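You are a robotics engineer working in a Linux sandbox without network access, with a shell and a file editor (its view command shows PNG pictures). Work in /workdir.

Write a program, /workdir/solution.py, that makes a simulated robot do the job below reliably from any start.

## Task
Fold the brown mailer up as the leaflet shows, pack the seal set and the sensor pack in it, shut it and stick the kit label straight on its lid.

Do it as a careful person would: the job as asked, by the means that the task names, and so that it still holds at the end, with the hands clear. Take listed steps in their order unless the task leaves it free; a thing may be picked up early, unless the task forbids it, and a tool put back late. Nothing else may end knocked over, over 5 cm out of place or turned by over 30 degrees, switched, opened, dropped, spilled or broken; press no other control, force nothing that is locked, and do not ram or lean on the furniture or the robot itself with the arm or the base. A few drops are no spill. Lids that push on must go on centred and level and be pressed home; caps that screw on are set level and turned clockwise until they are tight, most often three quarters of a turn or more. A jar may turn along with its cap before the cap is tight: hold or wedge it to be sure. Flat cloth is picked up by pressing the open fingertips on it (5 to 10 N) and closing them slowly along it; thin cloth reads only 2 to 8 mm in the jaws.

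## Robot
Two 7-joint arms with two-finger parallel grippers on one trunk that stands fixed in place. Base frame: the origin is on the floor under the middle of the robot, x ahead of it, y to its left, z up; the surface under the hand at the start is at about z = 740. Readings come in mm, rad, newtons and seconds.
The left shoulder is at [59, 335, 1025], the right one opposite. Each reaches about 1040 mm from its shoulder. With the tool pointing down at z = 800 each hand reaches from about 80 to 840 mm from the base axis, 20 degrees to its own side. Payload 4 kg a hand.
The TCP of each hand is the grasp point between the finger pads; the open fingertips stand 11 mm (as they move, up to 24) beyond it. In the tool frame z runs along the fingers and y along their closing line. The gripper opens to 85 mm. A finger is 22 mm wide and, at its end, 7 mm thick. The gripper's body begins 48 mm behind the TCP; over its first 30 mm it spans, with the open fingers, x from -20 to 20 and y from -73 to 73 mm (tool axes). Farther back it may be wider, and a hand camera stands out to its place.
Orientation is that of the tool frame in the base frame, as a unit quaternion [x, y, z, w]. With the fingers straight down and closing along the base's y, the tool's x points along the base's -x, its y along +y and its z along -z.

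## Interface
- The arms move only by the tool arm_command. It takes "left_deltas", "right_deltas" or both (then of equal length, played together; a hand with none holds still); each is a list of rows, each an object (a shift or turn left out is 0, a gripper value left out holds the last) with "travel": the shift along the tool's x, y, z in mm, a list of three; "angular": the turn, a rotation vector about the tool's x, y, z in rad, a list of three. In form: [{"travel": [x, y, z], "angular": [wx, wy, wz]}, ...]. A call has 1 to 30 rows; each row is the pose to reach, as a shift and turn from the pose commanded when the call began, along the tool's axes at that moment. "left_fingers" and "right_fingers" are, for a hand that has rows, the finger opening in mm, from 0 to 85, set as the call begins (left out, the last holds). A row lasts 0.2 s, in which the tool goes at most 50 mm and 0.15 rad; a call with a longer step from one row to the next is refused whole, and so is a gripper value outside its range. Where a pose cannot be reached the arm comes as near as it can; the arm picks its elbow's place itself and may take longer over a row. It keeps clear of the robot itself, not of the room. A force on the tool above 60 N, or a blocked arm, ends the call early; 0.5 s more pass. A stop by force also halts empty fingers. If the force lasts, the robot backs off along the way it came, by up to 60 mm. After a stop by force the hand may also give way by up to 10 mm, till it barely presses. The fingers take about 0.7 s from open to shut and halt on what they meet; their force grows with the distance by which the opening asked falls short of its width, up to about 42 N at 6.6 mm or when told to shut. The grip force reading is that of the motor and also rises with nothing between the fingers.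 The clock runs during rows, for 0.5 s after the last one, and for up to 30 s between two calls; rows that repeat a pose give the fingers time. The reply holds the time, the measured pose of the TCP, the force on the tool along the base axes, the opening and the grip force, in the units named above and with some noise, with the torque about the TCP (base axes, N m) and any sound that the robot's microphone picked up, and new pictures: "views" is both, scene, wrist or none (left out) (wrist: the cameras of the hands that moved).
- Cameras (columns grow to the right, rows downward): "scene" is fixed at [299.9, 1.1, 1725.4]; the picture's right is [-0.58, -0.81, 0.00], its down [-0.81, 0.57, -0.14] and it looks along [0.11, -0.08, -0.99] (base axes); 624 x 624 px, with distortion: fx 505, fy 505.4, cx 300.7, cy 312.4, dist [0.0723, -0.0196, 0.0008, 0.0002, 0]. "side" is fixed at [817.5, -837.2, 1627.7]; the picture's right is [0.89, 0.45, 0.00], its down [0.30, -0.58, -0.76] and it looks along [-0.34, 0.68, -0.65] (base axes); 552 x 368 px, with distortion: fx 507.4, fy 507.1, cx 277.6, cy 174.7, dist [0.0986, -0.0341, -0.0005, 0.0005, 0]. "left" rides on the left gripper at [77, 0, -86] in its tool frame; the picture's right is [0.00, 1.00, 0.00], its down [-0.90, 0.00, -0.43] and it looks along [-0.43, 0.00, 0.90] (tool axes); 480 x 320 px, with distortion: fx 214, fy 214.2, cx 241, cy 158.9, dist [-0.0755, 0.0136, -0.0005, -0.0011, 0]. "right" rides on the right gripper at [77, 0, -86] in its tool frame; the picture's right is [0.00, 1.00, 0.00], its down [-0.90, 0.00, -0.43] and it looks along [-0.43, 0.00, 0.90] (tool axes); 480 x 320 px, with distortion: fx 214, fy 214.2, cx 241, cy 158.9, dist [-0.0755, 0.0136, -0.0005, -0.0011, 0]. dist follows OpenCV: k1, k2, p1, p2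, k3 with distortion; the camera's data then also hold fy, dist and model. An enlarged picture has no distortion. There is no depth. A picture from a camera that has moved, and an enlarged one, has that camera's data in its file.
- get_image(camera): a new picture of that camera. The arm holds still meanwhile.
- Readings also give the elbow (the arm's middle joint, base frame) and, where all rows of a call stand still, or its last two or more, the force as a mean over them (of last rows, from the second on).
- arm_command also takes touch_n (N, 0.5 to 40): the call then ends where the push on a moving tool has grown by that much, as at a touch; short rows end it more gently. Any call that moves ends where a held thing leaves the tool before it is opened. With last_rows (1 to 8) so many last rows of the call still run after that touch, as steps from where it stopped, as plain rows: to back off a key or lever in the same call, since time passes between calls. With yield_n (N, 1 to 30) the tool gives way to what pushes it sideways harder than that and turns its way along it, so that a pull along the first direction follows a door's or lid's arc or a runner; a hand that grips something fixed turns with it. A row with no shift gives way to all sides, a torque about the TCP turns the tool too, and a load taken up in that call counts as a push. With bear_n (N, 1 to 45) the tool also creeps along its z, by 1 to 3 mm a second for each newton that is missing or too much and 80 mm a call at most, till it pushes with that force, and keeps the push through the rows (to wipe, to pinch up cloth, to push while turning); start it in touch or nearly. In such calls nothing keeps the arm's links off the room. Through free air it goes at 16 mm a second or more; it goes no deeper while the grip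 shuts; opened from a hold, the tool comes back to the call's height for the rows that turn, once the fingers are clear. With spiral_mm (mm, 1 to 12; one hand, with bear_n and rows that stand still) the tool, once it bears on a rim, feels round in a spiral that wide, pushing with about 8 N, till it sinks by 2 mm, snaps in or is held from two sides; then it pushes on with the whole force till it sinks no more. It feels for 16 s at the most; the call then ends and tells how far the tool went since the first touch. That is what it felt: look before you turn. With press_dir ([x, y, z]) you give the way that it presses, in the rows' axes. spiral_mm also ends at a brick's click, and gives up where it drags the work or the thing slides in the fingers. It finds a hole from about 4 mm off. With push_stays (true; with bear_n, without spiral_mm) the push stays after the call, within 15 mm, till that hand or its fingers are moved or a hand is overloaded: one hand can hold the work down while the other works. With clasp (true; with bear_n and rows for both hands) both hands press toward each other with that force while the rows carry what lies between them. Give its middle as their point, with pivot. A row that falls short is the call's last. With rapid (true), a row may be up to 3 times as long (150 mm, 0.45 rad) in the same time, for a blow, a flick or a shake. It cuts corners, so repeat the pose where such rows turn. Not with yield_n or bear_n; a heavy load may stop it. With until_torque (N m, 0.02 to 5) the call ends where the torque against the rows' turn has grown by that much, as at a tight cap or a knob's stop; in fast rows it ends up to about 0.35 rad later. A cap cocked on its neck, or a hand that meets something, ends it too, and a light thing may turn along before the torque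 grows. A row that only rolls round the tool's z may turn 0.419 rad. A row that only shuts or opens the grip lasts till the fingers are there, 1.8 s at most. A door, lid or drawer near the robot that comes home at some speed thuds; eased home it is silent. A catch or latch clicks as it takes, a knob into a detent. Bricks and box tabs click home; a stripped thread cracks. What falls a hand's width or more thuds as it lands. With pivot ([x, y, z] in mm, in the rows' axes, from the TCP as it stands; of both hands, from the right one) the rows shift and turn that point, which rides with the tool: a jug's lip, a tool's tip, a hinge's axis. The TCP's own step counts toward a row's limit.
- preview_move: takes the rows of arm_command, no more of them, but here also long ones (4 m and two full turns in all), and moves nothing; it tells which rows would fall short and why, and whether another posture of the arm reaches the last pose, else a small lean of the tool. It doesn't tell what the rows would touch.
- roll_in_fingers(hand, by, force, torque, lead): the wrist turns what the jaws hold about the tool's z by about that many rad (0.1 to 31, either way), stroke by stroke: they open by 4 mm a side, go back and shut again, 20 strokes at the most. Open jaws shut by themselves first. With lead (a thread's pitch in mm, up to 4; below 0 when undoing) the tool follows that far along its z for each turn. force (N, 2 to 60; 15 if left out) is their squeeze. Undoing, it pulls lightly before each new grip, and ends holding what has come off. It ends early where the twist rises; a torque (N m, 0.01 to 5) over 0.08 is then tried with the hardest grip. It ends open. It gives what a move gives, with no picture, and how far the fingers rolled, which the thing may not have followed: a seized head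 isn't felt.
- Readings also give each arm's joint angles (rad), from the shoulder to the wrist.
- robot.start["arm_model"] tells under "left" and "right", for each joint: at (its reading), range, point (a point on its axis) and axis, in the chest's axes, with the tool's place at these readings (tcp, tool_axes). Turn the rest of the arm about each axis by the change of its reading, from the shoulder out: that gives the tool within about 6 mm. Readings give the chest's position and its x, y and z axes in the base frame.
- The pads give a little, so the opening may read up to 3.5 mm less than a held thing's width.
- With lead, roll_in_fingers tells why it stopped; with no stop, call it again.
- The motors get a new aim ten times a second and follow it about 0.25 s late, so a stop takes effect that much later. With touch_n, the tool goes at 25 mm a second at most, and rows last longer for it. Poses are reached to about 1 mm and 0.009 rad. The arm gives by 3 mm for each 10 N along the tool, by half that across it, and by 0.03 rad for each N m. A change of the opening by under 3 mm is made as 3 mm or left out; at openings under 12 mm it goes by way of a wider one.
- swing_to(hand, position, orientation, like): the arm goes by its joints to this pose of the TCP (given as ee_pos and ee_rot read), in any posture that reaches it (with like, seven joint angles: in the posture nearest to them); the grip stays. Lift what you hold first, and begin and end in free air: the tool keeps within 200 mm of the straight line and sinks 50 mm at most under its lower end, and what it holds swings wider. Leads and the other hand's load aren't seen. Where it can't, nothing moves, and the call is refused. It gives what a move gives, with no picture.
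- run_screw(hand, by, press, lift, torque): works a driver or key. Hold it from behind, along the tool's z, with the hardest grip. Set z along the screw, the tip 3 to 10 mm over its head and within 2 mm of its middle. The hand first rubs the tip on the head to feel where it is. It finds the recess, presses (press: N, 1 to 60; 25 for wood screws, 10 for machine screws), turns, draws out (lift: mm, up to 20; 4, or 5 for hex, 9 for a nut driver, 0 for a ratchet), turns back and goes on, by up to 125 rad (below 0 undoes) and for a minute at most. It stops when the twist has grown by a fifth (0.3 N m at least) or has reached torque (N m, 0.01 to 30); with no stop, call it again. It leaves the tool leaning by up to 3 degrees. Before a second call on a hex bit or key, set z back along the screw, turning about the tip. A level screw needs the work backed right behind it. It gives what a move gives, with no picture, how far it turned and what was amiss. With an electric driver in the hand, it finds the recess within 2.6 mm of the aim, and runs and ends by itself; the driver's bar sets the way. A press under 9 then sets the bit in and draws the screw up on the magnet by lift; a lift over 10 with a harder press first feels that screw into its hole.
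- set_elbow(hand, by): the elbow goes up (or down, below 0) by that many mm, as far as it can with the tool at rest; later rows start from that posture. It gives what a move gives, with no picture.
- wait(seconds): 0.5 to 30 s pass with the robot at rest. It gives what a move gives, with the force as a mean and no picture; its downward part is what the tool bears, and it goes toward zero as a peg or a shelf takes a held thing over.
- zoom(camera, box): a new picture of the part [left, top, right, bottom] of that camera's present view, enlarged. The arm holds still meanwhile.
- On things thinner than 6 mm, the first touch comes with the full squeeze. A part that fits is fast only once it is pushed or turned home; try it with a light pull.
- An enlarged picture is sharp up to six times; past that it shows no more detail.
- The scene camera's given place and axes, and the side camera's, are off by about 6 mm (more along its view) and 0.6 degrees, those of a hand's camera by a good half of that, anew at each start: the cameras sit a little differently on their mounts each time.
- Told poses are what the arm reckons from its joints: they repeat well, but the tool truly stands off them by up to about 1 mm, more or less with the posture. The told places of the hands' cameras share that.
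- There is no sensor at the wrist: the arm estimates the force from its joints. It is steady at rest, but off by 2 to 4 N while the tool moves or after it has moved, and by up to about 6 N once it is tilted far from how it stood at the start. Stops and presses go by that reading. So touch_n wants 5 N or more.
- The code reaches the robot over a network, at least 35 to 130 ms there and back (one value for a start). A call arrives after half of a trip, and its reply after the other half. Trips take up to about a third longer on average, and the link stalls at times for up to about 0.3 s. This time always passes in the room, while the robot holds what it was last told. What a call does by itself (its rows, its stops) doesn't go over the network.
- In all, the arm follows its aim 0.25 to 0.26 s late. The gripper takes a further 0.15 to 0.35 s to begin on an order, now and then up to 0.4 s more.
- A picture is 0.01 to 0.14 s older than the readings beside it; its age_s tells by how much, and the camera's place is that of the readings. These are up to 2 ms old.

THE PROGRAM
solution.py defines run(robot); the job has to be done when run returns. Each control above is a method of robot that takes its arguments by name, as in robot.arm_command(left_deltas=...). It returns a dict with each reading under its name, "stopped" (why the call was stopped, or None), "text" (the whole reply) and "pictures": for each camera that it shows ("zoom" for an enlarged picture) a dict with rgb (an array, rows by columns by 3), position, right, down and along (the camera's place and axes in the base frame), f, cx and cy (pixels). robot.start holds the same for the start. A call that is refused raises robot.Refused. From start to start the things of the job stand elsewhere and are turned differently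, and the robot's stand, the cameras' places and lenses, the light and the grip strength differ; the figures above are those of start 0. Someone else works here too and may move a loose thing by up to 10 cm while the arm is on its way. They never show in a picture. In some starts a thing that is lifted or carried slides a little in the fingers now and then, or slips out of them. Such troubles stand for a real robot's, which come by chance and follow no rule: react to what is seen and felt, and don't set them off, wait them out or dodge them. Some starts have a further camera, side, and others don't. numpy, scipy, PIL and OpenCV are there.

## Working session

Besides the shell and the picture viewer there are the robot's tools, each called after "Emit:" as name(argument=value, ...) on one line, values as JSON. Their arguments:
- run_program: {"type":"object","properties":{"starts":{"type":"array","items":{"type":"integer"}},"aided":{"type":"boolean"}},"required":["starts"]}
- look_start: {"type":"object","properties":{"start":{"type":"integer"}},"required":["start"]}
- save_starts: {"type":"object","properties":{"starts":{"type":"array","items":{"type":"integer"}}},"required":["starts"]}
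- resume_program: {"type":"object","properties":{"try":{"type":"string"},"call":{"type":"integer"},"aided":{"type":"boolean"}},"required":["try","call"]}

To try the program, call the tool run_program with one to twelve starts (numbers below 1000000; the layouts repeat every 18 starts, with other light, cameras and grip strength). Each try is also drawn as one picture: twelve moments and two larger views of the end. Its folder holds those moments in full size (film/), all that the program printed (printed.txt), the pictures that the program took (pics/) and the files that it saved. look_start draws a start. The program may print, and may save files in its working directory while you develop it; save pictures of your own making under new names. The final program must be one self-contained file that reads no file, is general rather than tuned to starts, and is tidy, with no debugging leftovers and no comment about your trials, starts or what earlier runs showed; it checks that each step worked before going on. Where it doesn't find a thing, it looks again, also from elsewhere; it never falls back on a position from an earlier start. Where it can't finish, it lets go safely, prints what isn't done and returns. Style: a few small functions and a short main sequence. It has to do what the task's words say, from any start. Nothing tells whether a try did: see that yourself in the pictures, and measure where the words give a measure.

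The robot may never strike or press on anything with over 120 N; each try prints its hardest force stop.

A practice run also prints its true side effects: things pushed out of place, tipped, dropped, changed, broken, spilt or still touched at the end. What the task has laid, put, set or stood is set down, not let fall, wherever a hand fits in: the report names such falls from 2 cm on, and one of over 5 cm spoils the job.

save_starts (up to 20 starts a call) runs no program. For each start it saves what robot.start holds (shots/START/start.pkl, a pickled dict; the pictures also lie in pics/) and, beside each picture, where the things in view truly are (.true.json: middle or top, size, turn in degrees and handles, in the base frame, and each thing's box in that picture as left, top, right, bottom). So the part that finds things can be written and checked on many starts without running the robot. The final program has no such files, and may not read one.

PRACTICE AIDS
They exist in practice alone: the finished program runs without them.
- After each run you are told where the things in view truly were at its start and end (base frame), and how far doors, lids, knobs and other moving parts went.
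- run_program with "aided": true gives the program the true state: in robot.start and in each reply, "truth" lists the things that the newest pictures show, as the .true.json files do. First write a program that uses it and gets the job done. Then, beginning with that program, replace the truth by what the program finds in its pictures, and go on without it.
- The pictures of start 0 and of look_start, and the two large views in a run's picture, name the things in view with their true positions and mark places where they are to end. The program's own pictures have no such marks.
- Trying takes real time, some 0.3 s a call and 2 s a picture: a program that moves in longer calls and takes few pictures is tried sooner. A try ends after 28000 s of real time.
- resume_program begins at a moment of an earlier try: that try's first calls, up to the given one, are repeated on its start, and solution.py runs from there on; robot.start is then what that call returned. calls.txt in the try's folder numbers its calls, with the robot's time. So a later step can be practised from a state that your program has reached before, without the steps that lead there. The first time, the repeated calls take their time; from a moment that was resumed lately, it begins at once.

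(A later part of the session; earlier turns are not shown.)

```bash
cd /workdir/dev; cat p/e_room.py p/f_walls.py
```

```text
# ---------------------------------------------------------------- making room

def find_blank(eyes, picture):
    """The frame of the flat mailer, or None."""
    view, blank = eyes.lay(picture, MIDDLE.origin, 650), mailer_shape({})
    box = fit([view], "card", view.search("card", "card", blank, range(0, 360, 5)), lambda _: blank)[0]
    return box if view.share("card", box, blank) > 0.4 and view.share("table", box, blank) < 0.1 else None


def survey(arms, eyes):
    """Looks from three places, calibrates the cameras and returns the mailer and the pictures."""
    for _ in range(3):
        pictures = []
        for u, heading in ((170, 90), (250, 45), (330, 0)):
            arms.move({side: MIDDLE.pose(vec(side * u, -30, 250), attitude(side, heading)) for side in NAME})
            arms.move(arms.aim)
            pictures += [eyes.take(camera) for camera in eyes.errors]
        first, box = find_blank(eyes, pictures[0]), find_blank(eyes, pictures[-3])
        if box and (first is None or first.distance(box) < 15):
            close = [picture for picture in pictures if picture["camera"] != "scene"]
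            eyes.calibrate(close + [eyes.take("scene", box.world(60 * V), 260)], box)
            return Mailer(eyes, box), pictures
    raise Failed("could not find the mailer")


def look_around(arms, eyes, thing, side):
    """Finds a thing wherever it is, looking from one place after another."""
    for u, v, heading, back in ((330, 20, 0, -20), (450, 80, 30, 0), (330, -30, 30, 0), (450, -130, 30, 0),
                                (200, 60, 30, 0)):
        arms.move({side: [MIDDLE.pose(vec(side * u, v, 280), attitude(side, heading, 0, back))] * 2})
        place = eyes.find(thing, [eyes.take("scene"), eyes.take(NAME[side])], MIDDLE, 650)
        if place:
            return place
    raise Failed(f"could not find the {thing.name}")


class Table:
    """A map of what is not free table. The mailer and the packs, which will be moved, are left out."""

    def __init__(self, eyes, pictures, movable, label):
        views = [eyes.lay(picture, MIDDLE.origin, 650) for picture in pictures]
        self.view = views[0]
        self.view.eye = MIDDLE.world(1e6 * UP)
        free = np.max([view.seen["table"] for view in views] + [self.view.cover(*one, 15) for one in movable], 0)
        self.taken = cv2.morphologyEx(np.float32(free < 0.5), cv2.MORPH_OPEN, np.ones((5, 5)))
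        self.take(label, [DISPENSER])

    def take(self, frame, bodies, margin=0):
        self.taken = np.maximum(self.taken, self.view.cover(frame, bodies, margin))

    def room(self, x_best, y_best, x_least, *areas):
        """The nearest place, square to the robot, at which these areas lie on free table."""
        bodies = [slab([(u, v) for u in area[:2] for v in area[2:]], 0, 0) for area in areas]
        blocked = cv2.filter2D(self.taken, -1, self.view.paint(MIDDLE, bodies)) * self.view.cell ** 2
        x, y = self.view.corner[:, None, None] + np.indices(blocked.shape)[::-1] * self.view.cell
        best = np.argmin(blocked / 4 + np.hypot(x - x_best, y - y_best) + 4 * np.maximum(x_least - x, 0))
        return Frame(x.flat[best], y.flat[best])


# Where the mailer is to lie for each part of the job: the x and y that suit the arms best, the least x,
# and the areas (from u to u, from v to v) that the card covers or the hands sweep low over.
FLAT = (-225, 225, -62, 62), (-140, 140, -62, 200), (-85, 85, 0, 272)
PLACES = {"turn": (405, 100, 330, (-160, 160, -170, 290), (-230, 230, -100, 220)),
          "front": (405, 100, 330, *FLAT, (-140, 140, -145, 0)),
          "back": (405, 100, 310, *FLAT, (-85, 85, 0, 302), (0, 300, -50, 50)),
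          "ears": (405, 100, 385, (-230, 330, -62, 190)),
          "side": (440, 100, 425, (-230, 330, -62, 110)),
          "box": (455, 0, 440, (-225, 175, -62, 110)),
          "lid": (435, 100, 425, (-150, 285, -62, 187))}


def drag(arms, mailer, goal):
    """Slides the mailer to a place with the fingertips of both hands, stroke by stroke."""
    pivot, spread = (0 * V, 160) if mailer.folds else (45 * V, 88)
    tools = {side: attitude(side, 0, 8) for side in NAME}
    for _ in range(14):
        box = mailer.look()
        by = wrap(goal.yaw - box.yaw)
        if box.distance(goal) < 9 and abs(by) < 3:
            return True
        by, shift = np.clip(1.3 * by, -60, 60), 1.25 * (goal.world(pivot) - box.world(pivot))
        heading = box.yaw + by / 2 if mailer.folds else -90

        def hand(side, share, z):
            frame = Frame(*(box.world(pivot) + min(1.5 * share, 1) * shift)[:2], heading + by * (share - 0.5))
            return frame.pose(vec(side * spread, 0, z + lowest(tools[side])), tools[side])

        def follow(*moments, **options):
            return arms.move({side: [hand(side, *moment) for moment in moments] for side in NAME}, **options)
        follow((0, 130), (0, 30), fingers={LEFT: 0, RIGHT: 0})
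        if mailer.look().distance(box) < 15:
            stroke = [(share, -2) for share in steps(0, 1, 0.08)]
            if follow((0, 10), (0, 5), (0, 1), *stroke, (1, 1), (1, 5), step=12):
                mailer.frame = Frame(*(box.world(pivot) + 0.7 * shift)[:2], box.yaw + 0.7 * by).shifted(-pivot)
        arms.rise(120, LEFT, RIGHT)
        park(arms, Frame(440, np.clip(mailer.frame.y, -60, 130)))
    raise Failed("could not bring the mailer to its place")


def hand_side(place):
    """Of a pack's two frames, the one that suits the left wrist."""
    return Frame(place.x, place.y, wrap(place.yaw + 60, 180) - 60)


def over_pack(place, pack, z, lean):
    """The left hand with its jaws across a pack and its fingertips at a height."""
    return place.pose(z * UP, attitude(LEFT, 0, 0, lean), pack.width)


def close_in(arms, eyes, pack, place, lean, opening):
    """Brings the left hand over a pack, following it if it has moved. Returns where it lies, or None."""
    for _ in range(3):
        aim = hand_side(place)
        arms.move({LEFT: [over_pack(aim, pack, z, lean) for z in (150, 80, 80)]}, fingers={LEFT: opening})
        place = eyes.find(pack, [eyes.take("left")], aim, 150)
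        if place and place.distance(aim) < 25 and abs(wrap(place.yaw - aim.yaw, 180)) < 15:
            return Frame(place.x, place.y, aim.yaw + wrap(place.yaw - aim.yaw, 180))
        arms.rise(70, LEFT)
        if place is None:
            break
    return None


def pick(arms, eyes, pack, place, lean, depth, play=25):
    """Grips a pack across its width with the left hand, with the fingertips at this height.
    Returns where it lay, or None if it wasn't caught."""
    place = close_in(arms, eyes, pack, place, lean, pack.width + play)
    if place is None:
        return None
    at = lambda z: over_pack(place, pack, z, lean)
    arms.move({LEFT: [at(80), at(32)]}, step=20)
    astride_it = arms.move({LEFT: at(depth)}, step=5, touch_n=12)
    if astride_it and abs(arms.grip(LEFT, pack.width - 5, 6) - pack.width + 1) < 3:
        return place
    arms.grip(LEFT, pack.width + play)
    arms.move({LEFT: at(150)})
    return None


def set_aside(arms, eyes, pack, spot):
    """Tells whether a pack lies square at a spot beside the work; if not, carries it there, low over the table."""
    place = hand_side(look_around(arms, eyes, pack, LEFT))
    if place.distance(spot) < 25 and abs(wrap(place.yaw - spot.yaw, 180)) < 15:
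        return True
    reach = lambda frame, lean: spare_reach(LEFT, over_pack(frame, pack, 10, lean))
    lean = max((0, -12, 12, -24, 24), key=lambda lean: min(reach(place, lean), reach(spot, lean), 60))
    depth = 4 + 11 * abs(sin(lean))
    place = pick(arms, eyes, pack, place, lean, depth)
    if place:
        way = [over_pack(frame, pack, depth + z, lean) for frame, z in ((place, 36), (spot, 36), (spot, 12))]
        if arms.move({LEFT: way}, step=22, carrying=True):
            arms.move({LEFT: over_pack(spot, pack, depth, lean)}, step=5, carrying=True, touch_n=12)
        arms.grip(LEFT, pack.width + 20, 4)
        arms.rise(130, LEFT)
    return False


def make_room(arms, eyes):
    """Plans where to work and moves the packs out of the way. Returns the mailer and the places."""
    mailer, pictures = survey(arms, eyes)
    find = lambda thing, side: eyes.find(thing, pictures[-6:], MIDDLE, 650) or look_around(arms, eyes, thing, side)
    packs = {pack: find(pack, LEFT) for pack in (SEAL_SET, SENSOR_PACK)}
    box, blank, label = mailer.look(), mailer_shape({}), find(LABEL, RIGHT)
    table = Table(eyes, pictures, [(box, blank)] + [(packs[pack], pack.bodies) for pack in packs], label)
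    places = {name: table.room(*needs) for name, needs in PLACES.items()}
    if abs(wrap(box.yaw + 90)) < 50:
        places["turn"] = places["front"]
    for place in (box, *places.values()):
        table.take(place, [slab(rectangle(215, 260, -110), 0, 0)], 10)
    for pack, other in ((SEAL_SET, SENSOR_PACK), (SENSOR_PACK, SEAL_SET)):
        spare = table.taken
        table.take(packs[other], other.bodies)
        packs[pack] = table.room(540, 380, 510, (-70, 70, -60, 60))
        table.taken = spare
        insist(f"set the {pack.name} aside", set_aside, arms, eyes, pack, packs[pack])
    return mailer, dict(places, label=label)


# ---------------------------------------------------------------- folding the walls

FRONT, BACK = -1, 1
END = {FRONT: "front", BACK: "back"}


def hold_down(arms, mailer, side, point, tool, opening=0):
    """Pins the mailer to the table with one hand."""
    at = lambda z: mailer.frame.pose(point + (z + lowest(tool, opening)) * UP, tool, opening)
    arms.move({side: [at(110), at(30)]}, fingers={side: opening})
    mailer.look()
    arms.move({side: [at(30), at(CARD + 0.5)]}, step=10)
    arms.bear(side, 30)


def hold_side(arms, mailer, side):
    """Pins the mailer by one of its flat sides."""
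    hold_down(arms, mailer, side, side * 168 * U, attitude(side, 90, 16), 75)


def withdraw(arms, mailer, *sides):
    arms.rise(110, *sides)
    park(arms, mailer.frame, *sides)


def lift_edge(arms, box, side, tool, opening, edge, outward, length, bite, angle):
    """Bites into a flat panel's edge with one fingertip and swings it up about its crease."""
    at = lambda point: box.pose(point, tool, opening, outward)
    edge = edge + (7 * abs(tool[2, 1]) - 2) * UP
    arms.move({side: [at(edge + 10 * outward + 70 * UP), at(edge + 10 * outward + 5 * UP)]}, fingers={side: opening})
    arms.move({side: [at(edge + 9 * outward), at(edge - bite * outward)]}, step=3)
    felt = (box.local(arms.tip(side, box.axes @ outward)) - edge) @ outward
    hinge = edge + (felt - length) * outward
    clear = arc(hinge, outward, length + 22, angle - 8)
    angles = np.r_[steps(0, 400 / length, 100 / length), steps(600 / length, angle, 4)]
    arms.move({side: [at(arc(hinge, outward, length - 0.75 * bite, a)) for a in angles]})
    arms.move({side: [at(clear), at(clear + 25 * UP)]})


def fold_front(arms, mailer, place):
    """Folds the front wall far over, so that it springs back upright."""
    drag(arms, mailer, place)
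    hold_down(arms, mailer, LEFT, vec(5, 24, 0), attitude(LEFT, 0, 25, 10))
    if mailer.folds.get("front", 0) < 15:
        arms.move({RIGHT: mailer.frame.pose(vec(70, -100, 110), attitude(RIGHT, 90))})
        lift_edge(arms, mailer.frame, RIGHT, attitude(RIGHT, 90, 0, -8), 44, vec(30, -107.6, 0), -V, 56, 15, 72)
        mailer.expect(33, "front")
    box, hinge = mailer.look(), vec(50, -51.5, CARD / 2)
    at = lambda point, lean=-8: box.pose(point, attitude(RIGHT, 90, 10, lean))
    over = [at(arc(hinge, -V, np.interp(a, (20, 90), (48, 44)), a), np.interp(a, (70, 150), (-8, -25)))
            for a in steps(20, 170, 7)]
    arms.move({RIGHT: [at(vec(50, -124, 85)), at(vec(50, -122, 9))]}, fingers={RIGHT: 0})
    arms.move({RIGHT: [at(vec(50, -108, 9))] + over}, step=8)
    arms.move({RIGHT: over[:4:-2] + [at(vec(50, -95, 100))]})
    withdraw(arms, mailer, LEFT, RIGHT)
    mailer.expect(82, "front")
    mailer.expect(-35, "left front ear", "right front ear")
    mailer.look("front", hands=NAME)
    return mailer.folds["front"] > 65


def lift_back(arms, mailer):
    """Lifts the back wall, with the lid and the tuck, a little way by the tuck's edge."""
    box = mailer.frame
    arms.move({LEFT: box.pose(vec(-40, 180, 130), attitude(LEFT, 90))}, fingers={LEFT: 60})
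    lift_edge(arms, box, LEFT, attitude(LEFT, 90, 0, 6), 60, vec(20, 258, 0), V, 206.5, 10, 90)
    arms.move({LEFT: box.pose(vec(-200, 130, 220), attitude(LEFT, 90, 15))})
    mailer.look("back", hands=[LEFT])
    return mailer.folds["back"] > 15


def push_back_over(arms, box):
    """Gets behind the lifted lid and pushes it over, working down to the back wall."""
    def at(angle, radius):
        point = arc(vec(20, 48.5, CARD / 2), V, radius, angle) + np.interp(angle, (100, 150), (10, 0)) * V
        return box.pose(point, attitude(LEFT, 90, 0, np.interp(angle, (35, 95), (0, 25))))
    over = [at(a, np.interp(a, (95, 105, 115, 130), (186, 150, 100, 58))) for a in steps(15, 174, 3)]
    arms.move({LEFT: [at(60, 240), at(35, 235), at(15, 222)]}, fingers={LEFT: 0})
    arms.move({LEFT: over + over[-1:] * 2}, step=15)
    arms.move({LEFT: over[:14:-2] + [at(65, 240), box.pose(vec(-190, 110, 220), attitude(LEFT, 45, 25))]})


def fold_back(arms, mailer, place):
    """Folds the back wall far over, so that it springs back upright."""
    drag(arms, mailer, place)
    hold_side(arms, mailer, RIGHT)
    if mailer.folds.get("back", 0) > 15 or any(lift_back(arms, mailer) for _ in range(3)):
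        push_back_over(arms, mailer.frame)
        mailer.expect(86, "back")
        mailer.expect(10, "lid")
        mailer.expect(-25, "left back ear", "right back ear")
    withdraw(arms, mailer, RIGHT)
    park(arms, mailer.frame, LEFT)
    mailer.look("back", hands=NAME)
    return mailer.folds["back"] > 70


def fold_ear(arms, box, side, end):
    """Sweeps an ear inward and presses it to its wall, so that it springs back square."""
    def at(u, inside, z=14):
        out = 50 if end == BACK else np.interp(u, (62, 112), (50, 35))
        back = np.interp(inside, (-50, 0), (8, 0)) if end == BACK else np.interp(inside, (-20, 30), (15, 0))
        return box.pose(vec(side * u, end * (51.5 - inside), z), attitude(side, 0, out, back))

    def press(inside, lean):
        return box.pose(vec(side * 60, end * (51.5 - inside), 14), attitude(side, 0, 50, -end * lean))
    middle = 52 + 6 * end
    arms.move({side: [at(180, -60, 120), at(145, -60, 46), at(112, -60)]}, fingers={side: 0})
    arms.move({side: [at(112, 0), at(108, 26), at(85, 32), at(62, 32), press(22, 10), press(13, 15)]}, step=10)
    arms.move({side: [press(24, 8), at(62, 34), at(62, middle, 20), at(135, middle, 80), at(180, 52, 120)]})


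def fold_ears(arms, mailer, place, side):
    """Folds both ears of one side in, while the other hand pins the other side."""
    drag(arms, mailer, place)
    hold_side(arms, mailer, -side)
    ears = [f"{NAME[side]} {name} ear" for name in END.values()]
    for end, ear in zip(END, ears):
        if mailer.folds[ear] < 50:
            fold_ear(arms, mailer.look(), side, end)
            mailer.expect(87, ear)
    withdraw(arms, mailer, LEFT, RIGHT)
    mailer.look("front", "back", "lid", *ears, hands=NAME)
    return min(mailer.folds[ear] for ear in ears) >= 50


def square_walls(arms, mailer, place):
    """Pushes the front and back walls, which folding the ears has bent outward, upright again."""
    drag(arms, mailer, place)
    hold_side(arms, mailer, RIGHT)
    for end, angle in ((BACK, 82), (FRONT, 90)):
        box, wall = mailer.look(), 65 + 42 / np.tan(np.radians(angle))
        at = lambda u, gap, z: box.pose(vec(-u, end * (wall + gap), z), attitude(LEFT, 0, 48, 10))
        way_in = [at(175, 45, 110), at(135, 45, 60), at(70, 45, 42)]
        arms.move({LEFT: way_in}, fingers={LEFT: 0})
        arms.move({LEFT: at(70, 0, 42)}, step=8)
        arms.move({LEFT: way_in[::-1]})
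    withdraw(arms, mailer, LEFT, RIGHT)
    mailer.look("front", "back", hands=NAME)
    return min(mailer.folds["front"], mailer.folds["back"]) > 72


# ---------------------------------------------------------------- rolling the sides

def grip_front(arms, mailer, place, side):
    """Takes the mailer by its front wall, slides it to a place and holds it there."""
    tool = attitude(side, 90, 20)
    at = lambda frame, u, z: frame.pose(vec(side * u, -51.5, z), tool)
    box = mailer.look()
    arms.move({side: [box.pose(vec(side * 150, -80, 130), tool), at(box, 65, 100)]}, fingers={side: 50})
    box = mailer.look()
    arms.move({side: [at(box, 65, 100), at(box, 48, 70), at(box, 34, 30)]}, step=15)
    arms.grip(side, 0.5, 6)
    arms.move({side: [at(place, 34, 30)] + [at(place, 34, 26)] * 2}, step=12)
    mailer.frame = place


def free_front(arms, box, side):
    tool = attitude(side, 90, 20)
    arms.move({side: [(arms.aim[side][0] + 3 * UP, arms.aim[side][1])] * 4}, fingers={side: 30})
    arms.move({side: [box.pose(vec(side * 50, -55, 75), tool), box.pose(vec(side * 150, -80, 130), tool)]})
    park(arms, box, side)


def bring(arms, mailer, place):
    """Returns the frame of the open mailer, after sliding it to its place if it isn't there."""
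    box = mailer.look()
    if box.distance(place) > 25 or abs(wrap(box.yaw - place.yaw)) > 8:
        side = RIGHT if box.y + place.y > 0 else LEFT
        grip_front(arms, mailer, place, side)
        free_front(arms, place, side)
        mailer.look()
    return mailer.frame


def beside(box, side, s, z, opening, finger, out, back):
    """Puts the outer finger (1) or the inner one (-1) at s outside the side wall's crease."""
    point = vec(side * (88 + s), -18, z + CARD / 2)
    return box.pose(point, attitude(side, 0, out, back), opening, finger * side * U)


def curl_side(arms, mailer, side):
    """Lifts a flat side by its edge, pinches the inner wall and pulls the outer one upright by it."""
    box, name = mailer.look(held=True), NAME[side]
    at = lambda s, z, opening, out=14, back=0: beside(box, side, s, z, opening, 1, out, back)

    def raised(angle, opening=CARD):
        inner = np.interp(angle, (8, 90), (76, 102))
        s, z = 61 * cos(angle) + 22 * cos(inner) + 1.5, 61 * sin(angle) + 22 * sin(inner)
        return at(s, z, opening, 90 - inner, -18)
    arms.move({side: box.pose(vec(side * 200, -26, 110), attitude(side, 0, 14))})
    lift_edge(arms, box, side, attitude(side, 0, 8), 44, vec(side * 206.5, -25, 0), side * U, 60, 8, 40)
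    arms.move({side: [at(128, 40, 46), at(126, 2, 46)]}, fingers={side: 46})
    arms.move({side: [at(52 + 61.5 * cos(a), max(61.5 * sin(a) - 19, 1.5), 46) for a in steps(15, 75, 5)]}, step=6)
    for opening in (24, 0.5):
        arms.move({side: [raised(8, opening)] * 5}, fingers={side: opening})
    arms.move({side: [raised(a) for a in steps(8, 92, 5)]}, step=8)
    arms.move({side: [raised(80)]}, step=8)
    arms.grip(side, 24, 4)
    arms.move({side: [at(45, 100, 24, 14, -18), at(60, 130, 24, 14, -12)]}, step=15)
    park(arms, box, side)
    mailer.expect(45, f"{name} outer")
    mailer.expect(15, f"{name} top", f"{name} inner")
    mailer.look(f"{name} outer", hands=[side], held=True)
    return mailer.folds[f"{name} outer"] > 25


def over_wall(box, side, v, z, back, opening):
    """Jaws astride a side wall."""
    return box.pose(vec(side * min(84.6, 93 - opening / 2), v, z), attitude(side, 0, 0, back), opening)


def press_tab(arms, box, side):
    """Squeezes the inner wall to the outer one and presses on their top with the palm, till the tab clicks."""
    at = lambda z, opening=9: {side: [over_wall(box, side, 22, z, -40, opening)] * 3}
    arms.move(at(22))
    arms.grip(side, 8.5)
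    with suppress(Bumped):
        for z in (16, 10, 5, *steps(2, -15, 2.5)):
            if not arms.move(at(z)) or arms.clicked or arms.read(side, "force")[2] > 52:
                break
    arms.move(at(22))
    arms.move(at(22, 20), fingers={side: 20})
    return arms.clicked


def lock_side(arms, mailer, side):
    """Tips the inner wall over the ears and locks it."""
    box, arms.clicked = mailer.frame, False
    push = lambda s, z, out=15, opening=47, back=-17: beside(box, side, s, z, opening, -1, out, back)
    arms.move({side: [push(98, 125, back=-5), push(98, 66, back=-5)]}, fingers={side: 47})
    over = [push(45, 78, back=-12), push(0, 88), push(-25, 82), push(-38, 68), push(-41, 55), push(-42, 44, 0)]
    arms.move({side: over}, step=8)
    for opening, z in ((35, 37), (22, 30)):
        arms.move({side: [push(1.5 - opening, z, 0, opening)] * 4}, fingers={side: opening})
    if arms.read(side, "grip_width") > 32:
        arms.grip(side, 70)
        arms.rise(90, side)
        return False
    arms.move({side: [over_wall(box, side, -5, 32, -25, 20), over_wall(box, side, 22, 30, -40, 20)]}, step=10)
    locked = any(press_tab(arms, box, side) for _ in range(3))
    clear = box.pose(vec(side * 85, 0, 130), attitude(side, 0, 6, -25))
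    arms.move({side: [over_wall(box, side, 10, 75, -30, 9), clear]})
    return locked


def lean_lid_back(arms, box, side):
    """Bends the lid back a little, out of the way of the other side and of the packs."""
    at = lambda v: box.pose(vec(side * 60, v, 130), attitude(side, 0, 10, -35))
    arms.move({side: [at(0), at(74), at(74), at(0)]}, fingers={side: 0}, step=12)


def roll_side(arms, mailer, place, side):
    """Rolls a side over the ears and locks it, while the other hand holds the front wall."""
    name = NAME[side]
    grip_front(arms, mailer, place, -side)
    raised = mailer.folds.get(f"{name} outer", 0) > 25 or any(curl_side(arms, mailer, side) for _ in range(3))
    locked = raised and lock_side(arms, mailer, side)
    if locked:
        lean_lid_back(arms, mailer.frame, side)
        mailer.folds.update({f"{name} outer": 90, f"{name} top": 81, f"{name} inner": 98}, front=90, back=89, lid=0)
    park(arms, mailer.frame, side)
    free_front(arms, mailer.frame, -side)
    mailer.look(*[] if locked else [f"{name} outer"], hands=NAME)
    return locked
```

```bash
cd /workdir/dev; cat p/g_pack.py p/h_lid.py p/i_label.py p/z_run.py; cat spy.py t1.py t2.py st.sh lg.sh mk.sh
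```

```text
# ---------------------------------------------------------------- packing

def inside(box, place):
    """Whether a place is within the mailer's walls, as seen from above."""
    return bool(np.all(abs(box.local(place.origin)[:2]) < (80, 50)))


def lies_well(arms, mailer, pack):
    """Whether a pack lies square in the mailer, clear of where the lid's wings will come down."""
    box = mailer.frame
    arms.move({LEFT: [box.pose(vec(0, -35, 150), attitude(LEFT, 0, 0, -28))] * 2})
    place = mailer.eyes.find(pack, [mailer.eyes.take("left")], box, 110)
    park(arms, box, LEFT)
    return place is not None and bool(np.all(abs(box.local(place.world(pack.bodies[0]))[:, :2]) < (63, 53)))


def pack_in(arms, mailer, station, pack, u):
    """Lays a pack in the mailer, u from its middle, with the hand tilted away from the near wall."""
    box, place = bring(arms, mailer, station), look_around(arms, mailer.eyes, pack, LEFT)
    within = inside(box, place)
    place = pick(arms, mailer.eyes, pack, place, -28, 9 + CARD * within, 14 if within else 25)
    if place is None:
        return False
    tool, tilt = attitude(LEFT, 0, 0, -28), turn(V, -16 * np.sign(u))
    carry = lambda frame, *point: frame.pose(vec(*point), tool, pack.width)
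    floor = vec(u, 0, CARD + pack.width / 2 * sin(16))
    put = lambda z, v: mailer.frame.pose(floor + v * V + tilt @ UP * (9 + z), tilt @ tool, pack.width)
    way = [carry(place, 0, 0, 80)] if within else [carry(place, 0, 0, 45), carry(box, -205, 25, 45)]
    if arms.move({LEFT: way}, step=22, carrying=True):
        box = mailer.look()
        way = [] if within else [carry(box, -160, -15, 85), carry(box, -60, -15, 85)]
        if arms.move({LEFT: way + [put(66, -8), put(55, -4)]}, step=22, carrying=True):
            arms.move({LEFT: [put(30, -2), put(0, 2)]}, step=5, carrying=True, touch_n=12)
    arms.grip(LEFT, pack.width + 7, 4)
    position, axes = arms.aim[LEFT]
    arms.move({LEFT: [(position + mailer.frame.axes @ tilt @ by, axes) for by in (vec(0, -5, 25), vec(0, -25, 90))]})
    park(arms, mailer.frame, LEFT)
    mailer.look()
    return lies_well(arms, mailer, pack)


# ---------------------------------------------------------------- shutting the lid

HINGE = vec(0, 51.5, 58.5)
LID = 99.7


def slope(angle):
    """Toward the front wall and up by an angle."""
    return arc(0, -V, 1, angle)


def corner(tool, toward):
    """From the middle of the shut fingertips to their corner that leads in a direction."""
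    return tool @ (np.sign(toward @ tool) * (11, 7, 0))


def astride(box, side, u, up, ahead, opening):
    """Jaws on either side of the raised lid, with the front finger's tip so far ahead of it."""
    point = HINGE + side * u * U + up * slope(85) + ahead * slope(-5)
    return box.pose(point, attitude(side, 90, 58, -5), opening, -V)


def free_wing(arms, box, side):
    arms.move({side: [astride(box, side, 55, 60, 58, 70)] * 5}, fingers={side: 70})
    arms.move({side: [astride(box, side, 110, 95, 58, 70), astride(box, side, 160, 130, 58, 70)]})


def pinch_wing(arms, box, side):
    """Sweeps a wing forward and pinches it flat to the lid, so that it springs back square.
    Tells whether the jaws hold both."""
    at = lambda beyond, up, ahead: astride(box, side, 77 + beyond, up, ahead, 50)
    for _ in range(3):
        arms.move({side: [at(85, 100, 25), at(85, 90, -30), at(18, 58, -30)]}, fingers={side: 50})
        arms.move({side: [at(18, 58, 10), at(14, 58, 22), at(0, 58, 28), at(-18, 58, 26), at(-30, 58, 20)]}, step=10)
        arms.move({side: [astride(box, side, 52, 57, 2, 3)] * 6}, fingers={side: 0.5})
        if 4.5 < arms.read(side, "grip_width") < 15:
            return True
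        free_wing(arms, box, side)
    return False


def bend_tuck(arms, box):
    """Pushes the tuck forward over the top of the raised lid."""
    crease, tool = HINGE + LID * slope(85) + 25 * U, attitude(RIGHT, 0, 45)
    at = lambda a, radius=34: box.pose(crease + radius * slope(85 - a) - corner(tool, slope(-5 - a)), tool)
    way_in = [box.pose(vec(130, 60, 230), tool), box.pose(vec(100, 80, 215), tool), at(-25)]
    arms.move({RIGHT: way_in}, fingers={RIGHT: 0})
    arms.move({RIGHT: [at(a) for a in steps(-25, 120, 10)]}, step=12)
    arms.move({RIGHT: [at(100), at(70, 40), at(45, 50), box.pose(vec(80, 60, 230), tool)]})


def grip_lid(arms, mailer):
    """Takes the raised lid between the left hand's jaws; tells whether it is in them."""
    arms.move({LEFT: astride(mailer.frame, LEFT, 160, 130, 30, 60)}, fingers={LEFT: 60})
    box = mailer.look("lid", hands=[RIGHT])
    ahead = 80 * sin(mailer.folds["back"] + mailer.folds["lid"] - 95)
    way_in = [astride(box, LEFT, u, up, ahead + 30, 60) for u, up in ((160, 130), (42, 80))]
    arms.move({LEFT: way_in}, step=20)
    arms.move({LEFT: [astride(box, LEFT, 42, 80, ahead + 1.5, 3)] * 6}, fingers={LEFT: 0.5})
    if arms.read(LEFT, "grip_width") > 1.5:
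        return True
    arms.grip(LEFT, 60)
    arms.move({LEFT: way_in[::-1]})
    return False


def fold_lid(arms, mailer, place):
    """Slides the mailer to a place by its lid, and folds the lid's wings and tuck forward."""
    if not grip_lid(arms, mailer):
        return False
    arms.move({LEFT: astride(place, LEFT, 42, 80, 1.5, 3)}, step=8)
    arms.move({RIGHT: astride(place, RIGHT, 160, 130, 30, 60)})
    right = pinch_wing(arms, place, RIGHT)
    arms.grip(LEFT, 50, 4)
    both = right and pinch_wing(arms, place, LEFT)
    free_wing(arms, place, RIGHT)
    if both:
        bend_tuck(arms, place)
        mailer.expect(103, "left wing", "right wing")
        mailer.expect(56, "tuck")
    free_wing(arms, place, LEFT)
    park(arms, place)
    mailer.frame = place
    mailer.look("tuck", hands=NAME)
    return both and mailer.folds["tuck"] > 42


def shut_lid(arms, mailer, place):
    """The left hand lowers the lid by its hinge while the right steers the tuck in behind the front wall."""
    def clamp(lid, behind=0, above=0):
        lean = 12.3 + 0.93 * lid
        return box.pose(vec(6, 49.5 + 3.8 * sin(lean) + behind, 51 + above), attitude(LEFT, 90, 20, lean), 60, V)

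    def tuck(lid, bend, radius, gap=0, lean=-17):
        tool, normal = attitude(RIGHT, 0, 22, lean), slope(lid - bend + 90)
        point = HINGE + LID * slope(lid) + radius * slope(lid - bend) + (CARD / 2 + gap) * normal
        return box.pose(point - corner(tool, V - UP), tool)
    box = bring(arms, mailer, place)
    arms.move({RIGHT: [box.pose(vec(160, 20, 230), attitude(RIGHT, 30, 25)), tuck(80, 55, 13, 50, 0)],
               LEFT: box.pose(vec(-190, 110, 170), attitude(LEFT, 90, 25, 25))}, fingers={RIGHT: 0, LEFT: 60})
    arms.move({RIGHT: [tuck(a, 55, 13, np.interp(a, (55, 80), (0, 10)), 0) for a in steps(80, 34, 4)]}, step=10)
    arms.move({LEFT: [clamp(36, 50, 50), clamp(36, 25, 10)]})
    arms.move({LEFT: clamp(37)}, step=8)
    arms.move({RIGHT: [tuck(40, 50, 13, 10, 0), tuck(40, 50, 36, 10)]})
    arms.move({RIGHT: [tuck(41, a, np.interp(a, (60, 120), (36, 33))) for a in steps(50, 123, 8)]}, step=8)
    for lid, bend, radius in ((30, 123, 33), (22, 114, 29)):
        arms.move({LEFT: [clamp(lid - 3)] * 2, RIGHT: tuck(lid, bend, radius)}, step=5)
    arms.move({RIGHT: tuck(22, 114, 25, 20)}, step=5)
    for lid in (10, 3, -3):
        arms.move({LEFT: [clamp(lid)] * 2}, step=5)
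    arms.move({RIGHT: box.pose(vec(160, -50, 160), attitude(RIGHT, 0, 22)),
               LEFT: [clamp(5, 8), clamp(5, 20, 100)]})
    park(arms, box)
    mailer.expect(90, "lid", "tuck")
    mailer.look("lid", hands=NAME)
    return mailer.folds["lid"] > 80


# ---------------------------------------------------------------- the label

def see_label(arms, eyes, label):
    """Where exactly the label is, seen from close above where it was, or else looked for anew."""
    for _ in range(4):
        arms.move({RIGHT: [label.pose(vec(0, -15, 170), attitude(RIGHT))] * 2}, fingers={RIGHT: 30})
        found = eyes.find(LABEL, [eyes.take("right")], label, 150)
        if found and found.distance(label) < 20:
            return found
        label = found or look_around(arms, eyes, LABEL, RIGHT)
    raise Failed("could not find the kit label")


def take_label(arms, label):
    """Pinches the label's free corner from the side and peels it off. Returns the hand's angle to it."""
    grip = label.shifted(vec(14, -23, 0), -np.clip(wrap(label.yaw + 85), 0, 16))
    at = lambda *by: grip.pose(LABEL.top * UP + by, attitude(RIGHT, 0, 82))
    arms.move({RIGHT: [grip.pose(vec(60, -30, 180), attitude(RIGHT, 0, 40)), at(50, -10, 50), at(42, 0, 0)]})
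    arms.move({RIGHT: at(0, 0, 0)}, step=12)
    arms.grip(RIGHT, 0, 6)
    peel = lambda v, z: at(*grip.axes.T @ label.axes @ vec(0, v, z))
    arms.move({RIGHT: peel(-8, 8)}, step=4, carrying=True)
    arms.move({RIGHT: peel(-50, 40)}, step=8, carrying=True)
    arms.move({RIGHT: peel(-50, 85)}, carrying=True)
    return grip.yaw - label.yaw


def on_lid(frame, u, v, z, opening=0):
    """The left hand with its fingertips flat to the shut lid, so far above it."""
    return frame.pose(vec(u, v, 57.5 + v / 40 + z), attitude(LEFT, 90, 0, -1.5), opening)


def see_on_lid(eyes, thing, box):
    """The frame of the label on the lid, or None."""
    label = eyes.find(thing, [eyes.take("scene", box.world(59 * UP), 130), eyes.take("left")], box, 110)
    if label is None or not inside(box, label):
        return None
    return Frame(label.x, label.y, box.yaw + wrap(label.yaw - box.yaw, 180))


def lay_label(arms, eyes, goal, skew):
    """Rests the label's far edge on the lid and shifts it till it lies square. Then pins it there and
    slides the lower finger out from under it."""
    hand, tool = goal, turn(V, -25) @ turn(UP, skew) @ attitude(RIGHT, 0, 90)
    at = lambda u, z: hand.pose(vec(11 + u, -22, 57 + z), tool)
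    on = lambda u, z: on_lid(goal, u, 0, z, 44)
    arms.move({RIGHT: at(-1, 60), LEFT: on(-107, 80)}, fingers={LEFT: 44}, carrying=True)
    for _ in range(5):
        arms.move({RIGHT: [at(-1, 19), at(0, 13), at(0, 13)]}, step=8)
        seen = see_on_lid(eyes, HELD_LABEL, goal)
        if seen is None or (abs(seen.yaw - goal.yaw) < 1 and seen.distance(goal) < 4):
            break
        hand = goal.shifted(seen.local(hand.origin), hand.yaw - seen.yaw)
    if seen:
        arms.move({LEFT: on(-24, 25)}, step=8)
        arms.move({LEFT: [on(-24, z) for z in (8, 4, 2, 0, -2, -4, -7)]}, step=6)
    arms.move({RIGHT: [at(0, 17)] * 5}, fingers={RIGHT: 13})
    arms.move({RIGHT: at(34, 17)}, step=4)
    arms.move({RIGHT: at(110, 110), LEFT: [on(-24, 10)] * 2})
    arms.rise(60, LEFT)


def label_on_lid(arms, mailer):
    """Takes the hands away and returns the frame of the label on the lid, or None."""
    park(arms, mailer.frame)
    return see_on_lid(mailer.eyes, STUCK_LABEL, mailer.look(hands=NAME))


def bring_label(arms, mailer, dispenser):
    """Takes the label from the dispenser and lays it across the lid, to the right of the middle.
    It is aimed a little clockwise, since it turns back as the finger slides out."""
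    skew = take_label(arms, see_label(arms, mailer.eyes, dispenser))
    near = mailer.look().shifted(vec(31, -23, 0), skew).pose(vec(120, 0, 170), attitude(RIGHT, 0, 82))
    arms.move({RIGHT: near}, step=22, carrying=True)
    lay_label(arms, mailer.eyes, mailer.look(hands=[LEFT]).shifted(19 * U, -1.5), skew)
    return label_on_lid(arms, mailer)


def stick_label(arms, mailer, dispenser):
    """Lays the label on the lid, pats it down all over and checks that it sits straight."""
    label = label_on_lid(arms, mailer) or bring_label(arms, mailer, dispenser)
    if label is None:
        return False
    arms.move({LEFT: [on_lid(label, -15, 0, 60), on_lid(label, -15, 0, 10)]}, fingers={LEFT: 0})
    pat = (8, 4, 2, 0, -2, -4, -4, -4, 8)
    for u in (-15, 1, 17):
        arms.move({LEFT: [on_lid(label, u, v, z) for v in (0, 14, 28, -14, -28) for z in pat]})
    arms.rise(60, LEFT)
    label = label_on_lid(arms, mailer)
    if label and abs(label.yaw - mailer.frame.yaw) > 5:
        raise Failed("the label is on the lid but not straight")
    return label is not None


# ---------------------------------------------------------------- the job

# What is done, by which step, at which of the planned places, and with what.
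JOB = (("turn the mailer square", drag, "turn"),
       ("fold the front wall", fold_front, "front"),
       ("fold the back wall", fold_back, "back"),
       ("fold the right ears in", fold_ears, "ears", RIGHT),
       ("fold the left ears in", fold_ears, "ears", LEFT),
       ("set the walls upright", square_walls, "ears"),
       ("lock the right side", roll_side, "side", RIGHT),
       ("lock the left side", roll_side, "box", LEFT),
       ("pack the seal set", pack_in, "box", SEAL_SET, -31),
       ("pack the sensor pack", pack_in, "box", SENSOR_PACK, 34),
       ("fold the lid's flaps", fold_lid, "lid"),
       ("shut the lid", shut_lid, "lid"),
       ("stick the label on", stick_label, "label"))


def run(robot):
    arms, undone = Arms(robot), [what for what, *_ in JOB]
    try:
        get_ready(arms)
        mailer, places = make_room(arms, Eyes(robot))
        for what, step, place, *details in JOB:
            insist(what, step, arms, mailer, places[place], *details)
            undone.remove(what)
    except (Failed, robot.Refused) as trouble:
        print(f"Stopped: {trouble}. Not done: {', '.join(undone)}.")
        let_go(arms)




# ======== dev only
import time, pickle
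from PIL import Image
np.set_printoptions(precision=1, suppress=True, linewidth=200)
SHORT = {'front wall':'F','back wall':'B','lid':'lid','tuck flap':'tuck','left front ear':'lfe','right front ear':'rfe','left back ear':'lbe','right back ear':'rbe',
 'left outer wall':'lO','left wall top':'lT','left inner wall':'lI','right outer wall':'rO','right wall top':'rT','right inner wall':'rI','left lid wing':'lW','right lid wing':'rW'}
class Spy:
    def __init__(s, robot):
        s.r = robot; s.start = robot.start; s.Refused = robot.Refused; s.T = {}; s.new = {}; s.calls = 0; s.n = 0; s.still = False; s.last = robot.start; s.note(robot.start)
    def note(s, r):
        if r.get('truth') and r.get('pictures'):
            s.new = {**(s.new if s.still else {}), **{t['name']: t for t in r['truth']}}; s.T.update(s.new); s.still = True
        elif not r.get('pictures'): s.still = False
    def __getattr__(s, name):
        def call(**a):
            r = getattr(s.r, name)(**a); s.calls += 1; s.note(r)
            if 'left_ee_pos' in r: s.last = r
            if name in ('arm_command', 'swing_to'):
                extra = [l for l in r['text'].split('\n') if not l.startswith(('t:', 'left_', 'right_', 'chest', 'truth')) and 'joints allow' not in l]
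                t = ' | '.join(l for l in extra if not l.startswith('stops so far')).replace("the force on the tool changed by as much as was asked; the commanded pose now lies on the row's line, as far along as the tool got", 'touch').replace('; the commanded pose is now the measured one', '').replace('the held thing left the tool', 'left')
                t = re.sub(r'hand out of reach, approached as far as the arm can: row \d+ |\(1 is at the shoulder\)', '', t)
                if t and not re.fullmatch(r'stopped in row \d+ \(\w+ hand\): left', t): print(f'   !#{s.calls} {where()}', t[:150])
                say(s.calls, where(), *[f"{n[0]} {np.array(r[n+'_ee_pos']).round()} " + ' '.join(f'{q:.2f}' for q in r[n+'_joint angles']) + f" F{np.array(r[n+'_force']).round()} w{r[n+'_grip_width']:.0f} g{r[n+'_grip_force']:.0f} |" for n in ('left','right')], file=JOINTS)
            return r
        return call
    def folds(s):
        return ' '.join(f"{v}={s.new['brown mailer ' + k]['now']:.0f}" for k, v in SHORT.items() if 'brown mailer ' + k in s.new and abs(s.new['brown mailer ' + k]['now']) > 2.5)
    def true_frame(s):
        T = s.new
        if 'brown mailer' not in T: return None
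        m = T['brown mailer']; A, B = [(0, 0)], [m['centre'][:2]]
        for n, p in (('front wall', (0,-51.5)), ('back wall', (0,51.5)), ('left outer wall', (-88,0)), ('right outer wall', (88,0))):
            if 'brown mailer ' + n in T: A.append(p); B.append(T['brown mailer ' + n]['pivot'][:2])
        A = np.array(A, float) @ [1, 1j]; B = np.array(B, float) @ [1, 1j]
        z = ((B - B.mean()) * np.conj(A - A.mean())).sum() + 6000 * np.exp(1j * np.radians(m['yaw'])); z /= abs(z)
        o = B.mean() - z * A.mean()
        return Frame(o.real, o.imag, np.degrees(np.angle(z)))
def where():
    import sys
    f = sys._getframe(1)
    while f and f.f_code.co_name in ('call', 'swing', 'move', 'grip', 'bear', 'rise', 'follow', 'where', 'look', 'find', '<lambda>', 'wrapped', '<dictcomp>'): f = f.f_back
    return f'{f.f_code.co_name}:{f.f_lineno}'
def fs(f): return 'None' if f is None else f'({f.x:.0f},{f.y:.0f},{f.yaw:.0f})'
def instrument(robot):
    global G
    G = Spy(robot); look0, find0, room0, insist0 = Mailer.look, Eyes.find, Table.room, insist
    def look(self, *doubtful, **k):
        f = look0(self, *doubtful, **k); t = G.true_frame()
        err = vec(*t.local(f.origin)[:2], wrap(f.yaw - t.yaw)) if t else ''
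        if doubtful or not t or np.abs(err).max() > 2.5: print(f" #{G.calls} t{G.last['t']:.0f} {where()} {fs(f)} err{err}", *[f'{c}~{self.folds[c]:.0f}' for c in doubtful], '|', G.folds())
        pickle.dump((self.eyes.errors, (f.x, f.y, f.yaw), self.folds), open(f'st{G.calls}.pkl', 'wb'))
        return f
    def find(self, thing, *a, **k):
        f = find0(self, thing, *a, **k); t = G.T.get(thing.name)
        err = vec(f.x - t['centre'][0], f.y - t['centre'][1], wrap(f.yaw - t['yaw'] - 90 * (thing.name != 'kit label'), 180)) if t and f else ''
        if not (t and f) or np.abs(err).max() > 3 or thing.name == 'kit label': print(f" #{G.calls} {where()} {thing.name[:4]} {fs(f)} err{err}")
        return f
    def room(table, *a):
        p = room0(table, *a); print('room', fs(p), end=' '); cv2.imwrite('taken.png', np.uint8(table.taken * 255)); return p
    def insist_(what, step, *a):
        def counted(*b):
            try: r = step(*b)
            except Bumped: print(f'   BUMPED #{G.calls}', what); raise
            if not r: print(f'   RETRY #{G.calls}', what)
            return r
        return insist0(what, counted, *a)
    Mailer.look, Eyes.find, Table.room = look, find, room; globals()['insist'] = insist_
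    return G

LOG = open('log.txt', 'w', buffering=1); say = print; JOINTS = open('joints.txt', 'w', buffering=1)
def print(*a, **k): say(*a, **k, file=LOG)
def resume(robot, path):
    robot = instrument(robot); arms, eyes = Arms(robot), Eyes(robot)
    robot.start = dict(robot.start, pictures=dict(scene=robot.r.get_image(camera='scene')['pictures']['scene'])); G.calls += 1
    eyes.errors, f, folds = path
    mailer = Mailer(eyes, Frame(*f)); mailer.folds = folds
    return arms, eyes, mailer
def hands(arms, box, name=''):
    print(f"  {name} #{G.calls}", *[f"{'LR'[h>0]}{box.local(arms.tip(h))} F{box.axes.T @ arms.read(h,'force')} w{float(arms.read(h,'grip_width')):.0f}" for h in NAME])
def peek(eyes, name='', cams=('scene', 'left', 'right')):
    for c in cams: eyes.take(c)
    t = G.true_frame(); print('   ', name, fs(t), G.folds()); return t
def trace(arms, eyes, mailer, names, cams=('scene', 'left', 'right')):
    """After every move made from these functions: the truth and the hands."""
    move0 = Arms.move
    def move(self, *a, **k):
        r = move0(self, *a, **k); import sys; f = sys._getframe(1)
        if f.f_code.co_name in names:
            for c in cams: eyes.take(c)
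            t = G.true_frame() or mailer.frame; side = list(a[0])[0]
            print(f'  {f.f_code.co_name[:5]}:{f.f_lineno} {fs(t)} {t.local(self.tip(side))} F{(t.axes.T @ self.read(side, "force")).round()} w{float(self.read(side, "grip_width")):.0f}', re.sub(SKIP, '', G.folds()))
        return r
    Arms.move = move
SKIP = 'xxx'
run0 = run
def run(robot):
    run0(instrument(robot))
    say(open('log.txt').read().split('\n')[-2][:200])
def run(robot):
    arms, eyes, mailer = resume(robot, STATE)
    print(fold_lid(arms, mailer, Frame(435, 100))); peek(eyes)
#!/bin/bash
# st.sh RUN CALL main.py : build a resumable solution with the saved state
python3 - "$@" <<'P' > /tmp/state.py
import pickle,sys,glob
e,f,folds=pickle.load(open(glob.glob(f'/workdir/runs/{sys.argv[1]}/st{sys.argv[2]}.pkl')[0],'rb'))
print('STATE = ({'+', '.join(f'{k!r}: vec(*{[round(float(x),5) for x in v]})' for k,v in e.items())+'}, '+repr(tuple(round(float(x),1) for x in f))+', '+repr({k:round(float(v),1) for k,v in folds.items()})+')')
P
cd /workdir/dev; ./mk.sh p/*.py spy.py /tmp/state.py $3
#!/bin/bash
# lg.sh RUN : only what is unusual in the logs of a run
for d in /workdir/runs/$1_start*; do echo "== $(basename $d)"; sed 's/room ([^)]*) //g' $d/log.txt | grep -E '!#|RETRY|BUMPED|Not done|None|kit|Trace|Error' | grep -v 'heard: click$' | sed 's/(the readings are from after the stop)//; s/the force on the tool passed its limit at/LIMIT/' | cut -c1-${2:-170}
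python3 - $d <<'P'
import re,sys
J={int(l.split()[0]):l for l in open(sys.argv[1]+'/joints.txt')}; L=open(sys.argv[1]+'/log.txt').read()
print(' clicks at',[max(float(f.split()[-1]) for f in re.findall(r'F\[([^\]]*)\]',J[int(c)])[:2]) for c in re.findall(r'!#(\d+) press_tab.*click',L)],'lifts',len(re.findall('lift_back',L)),'curls',len(re.findall(r'curl_side.*outer~',L)),
 'worst look',max([max(abs(float(x)) for x in e.split()) for e in re.findall(r' t\d+ .*err\[([^\]]*)\]',L)],default=0))
P
done
#!/bin/bash
cat "$@" > /workdir/solution.py
```

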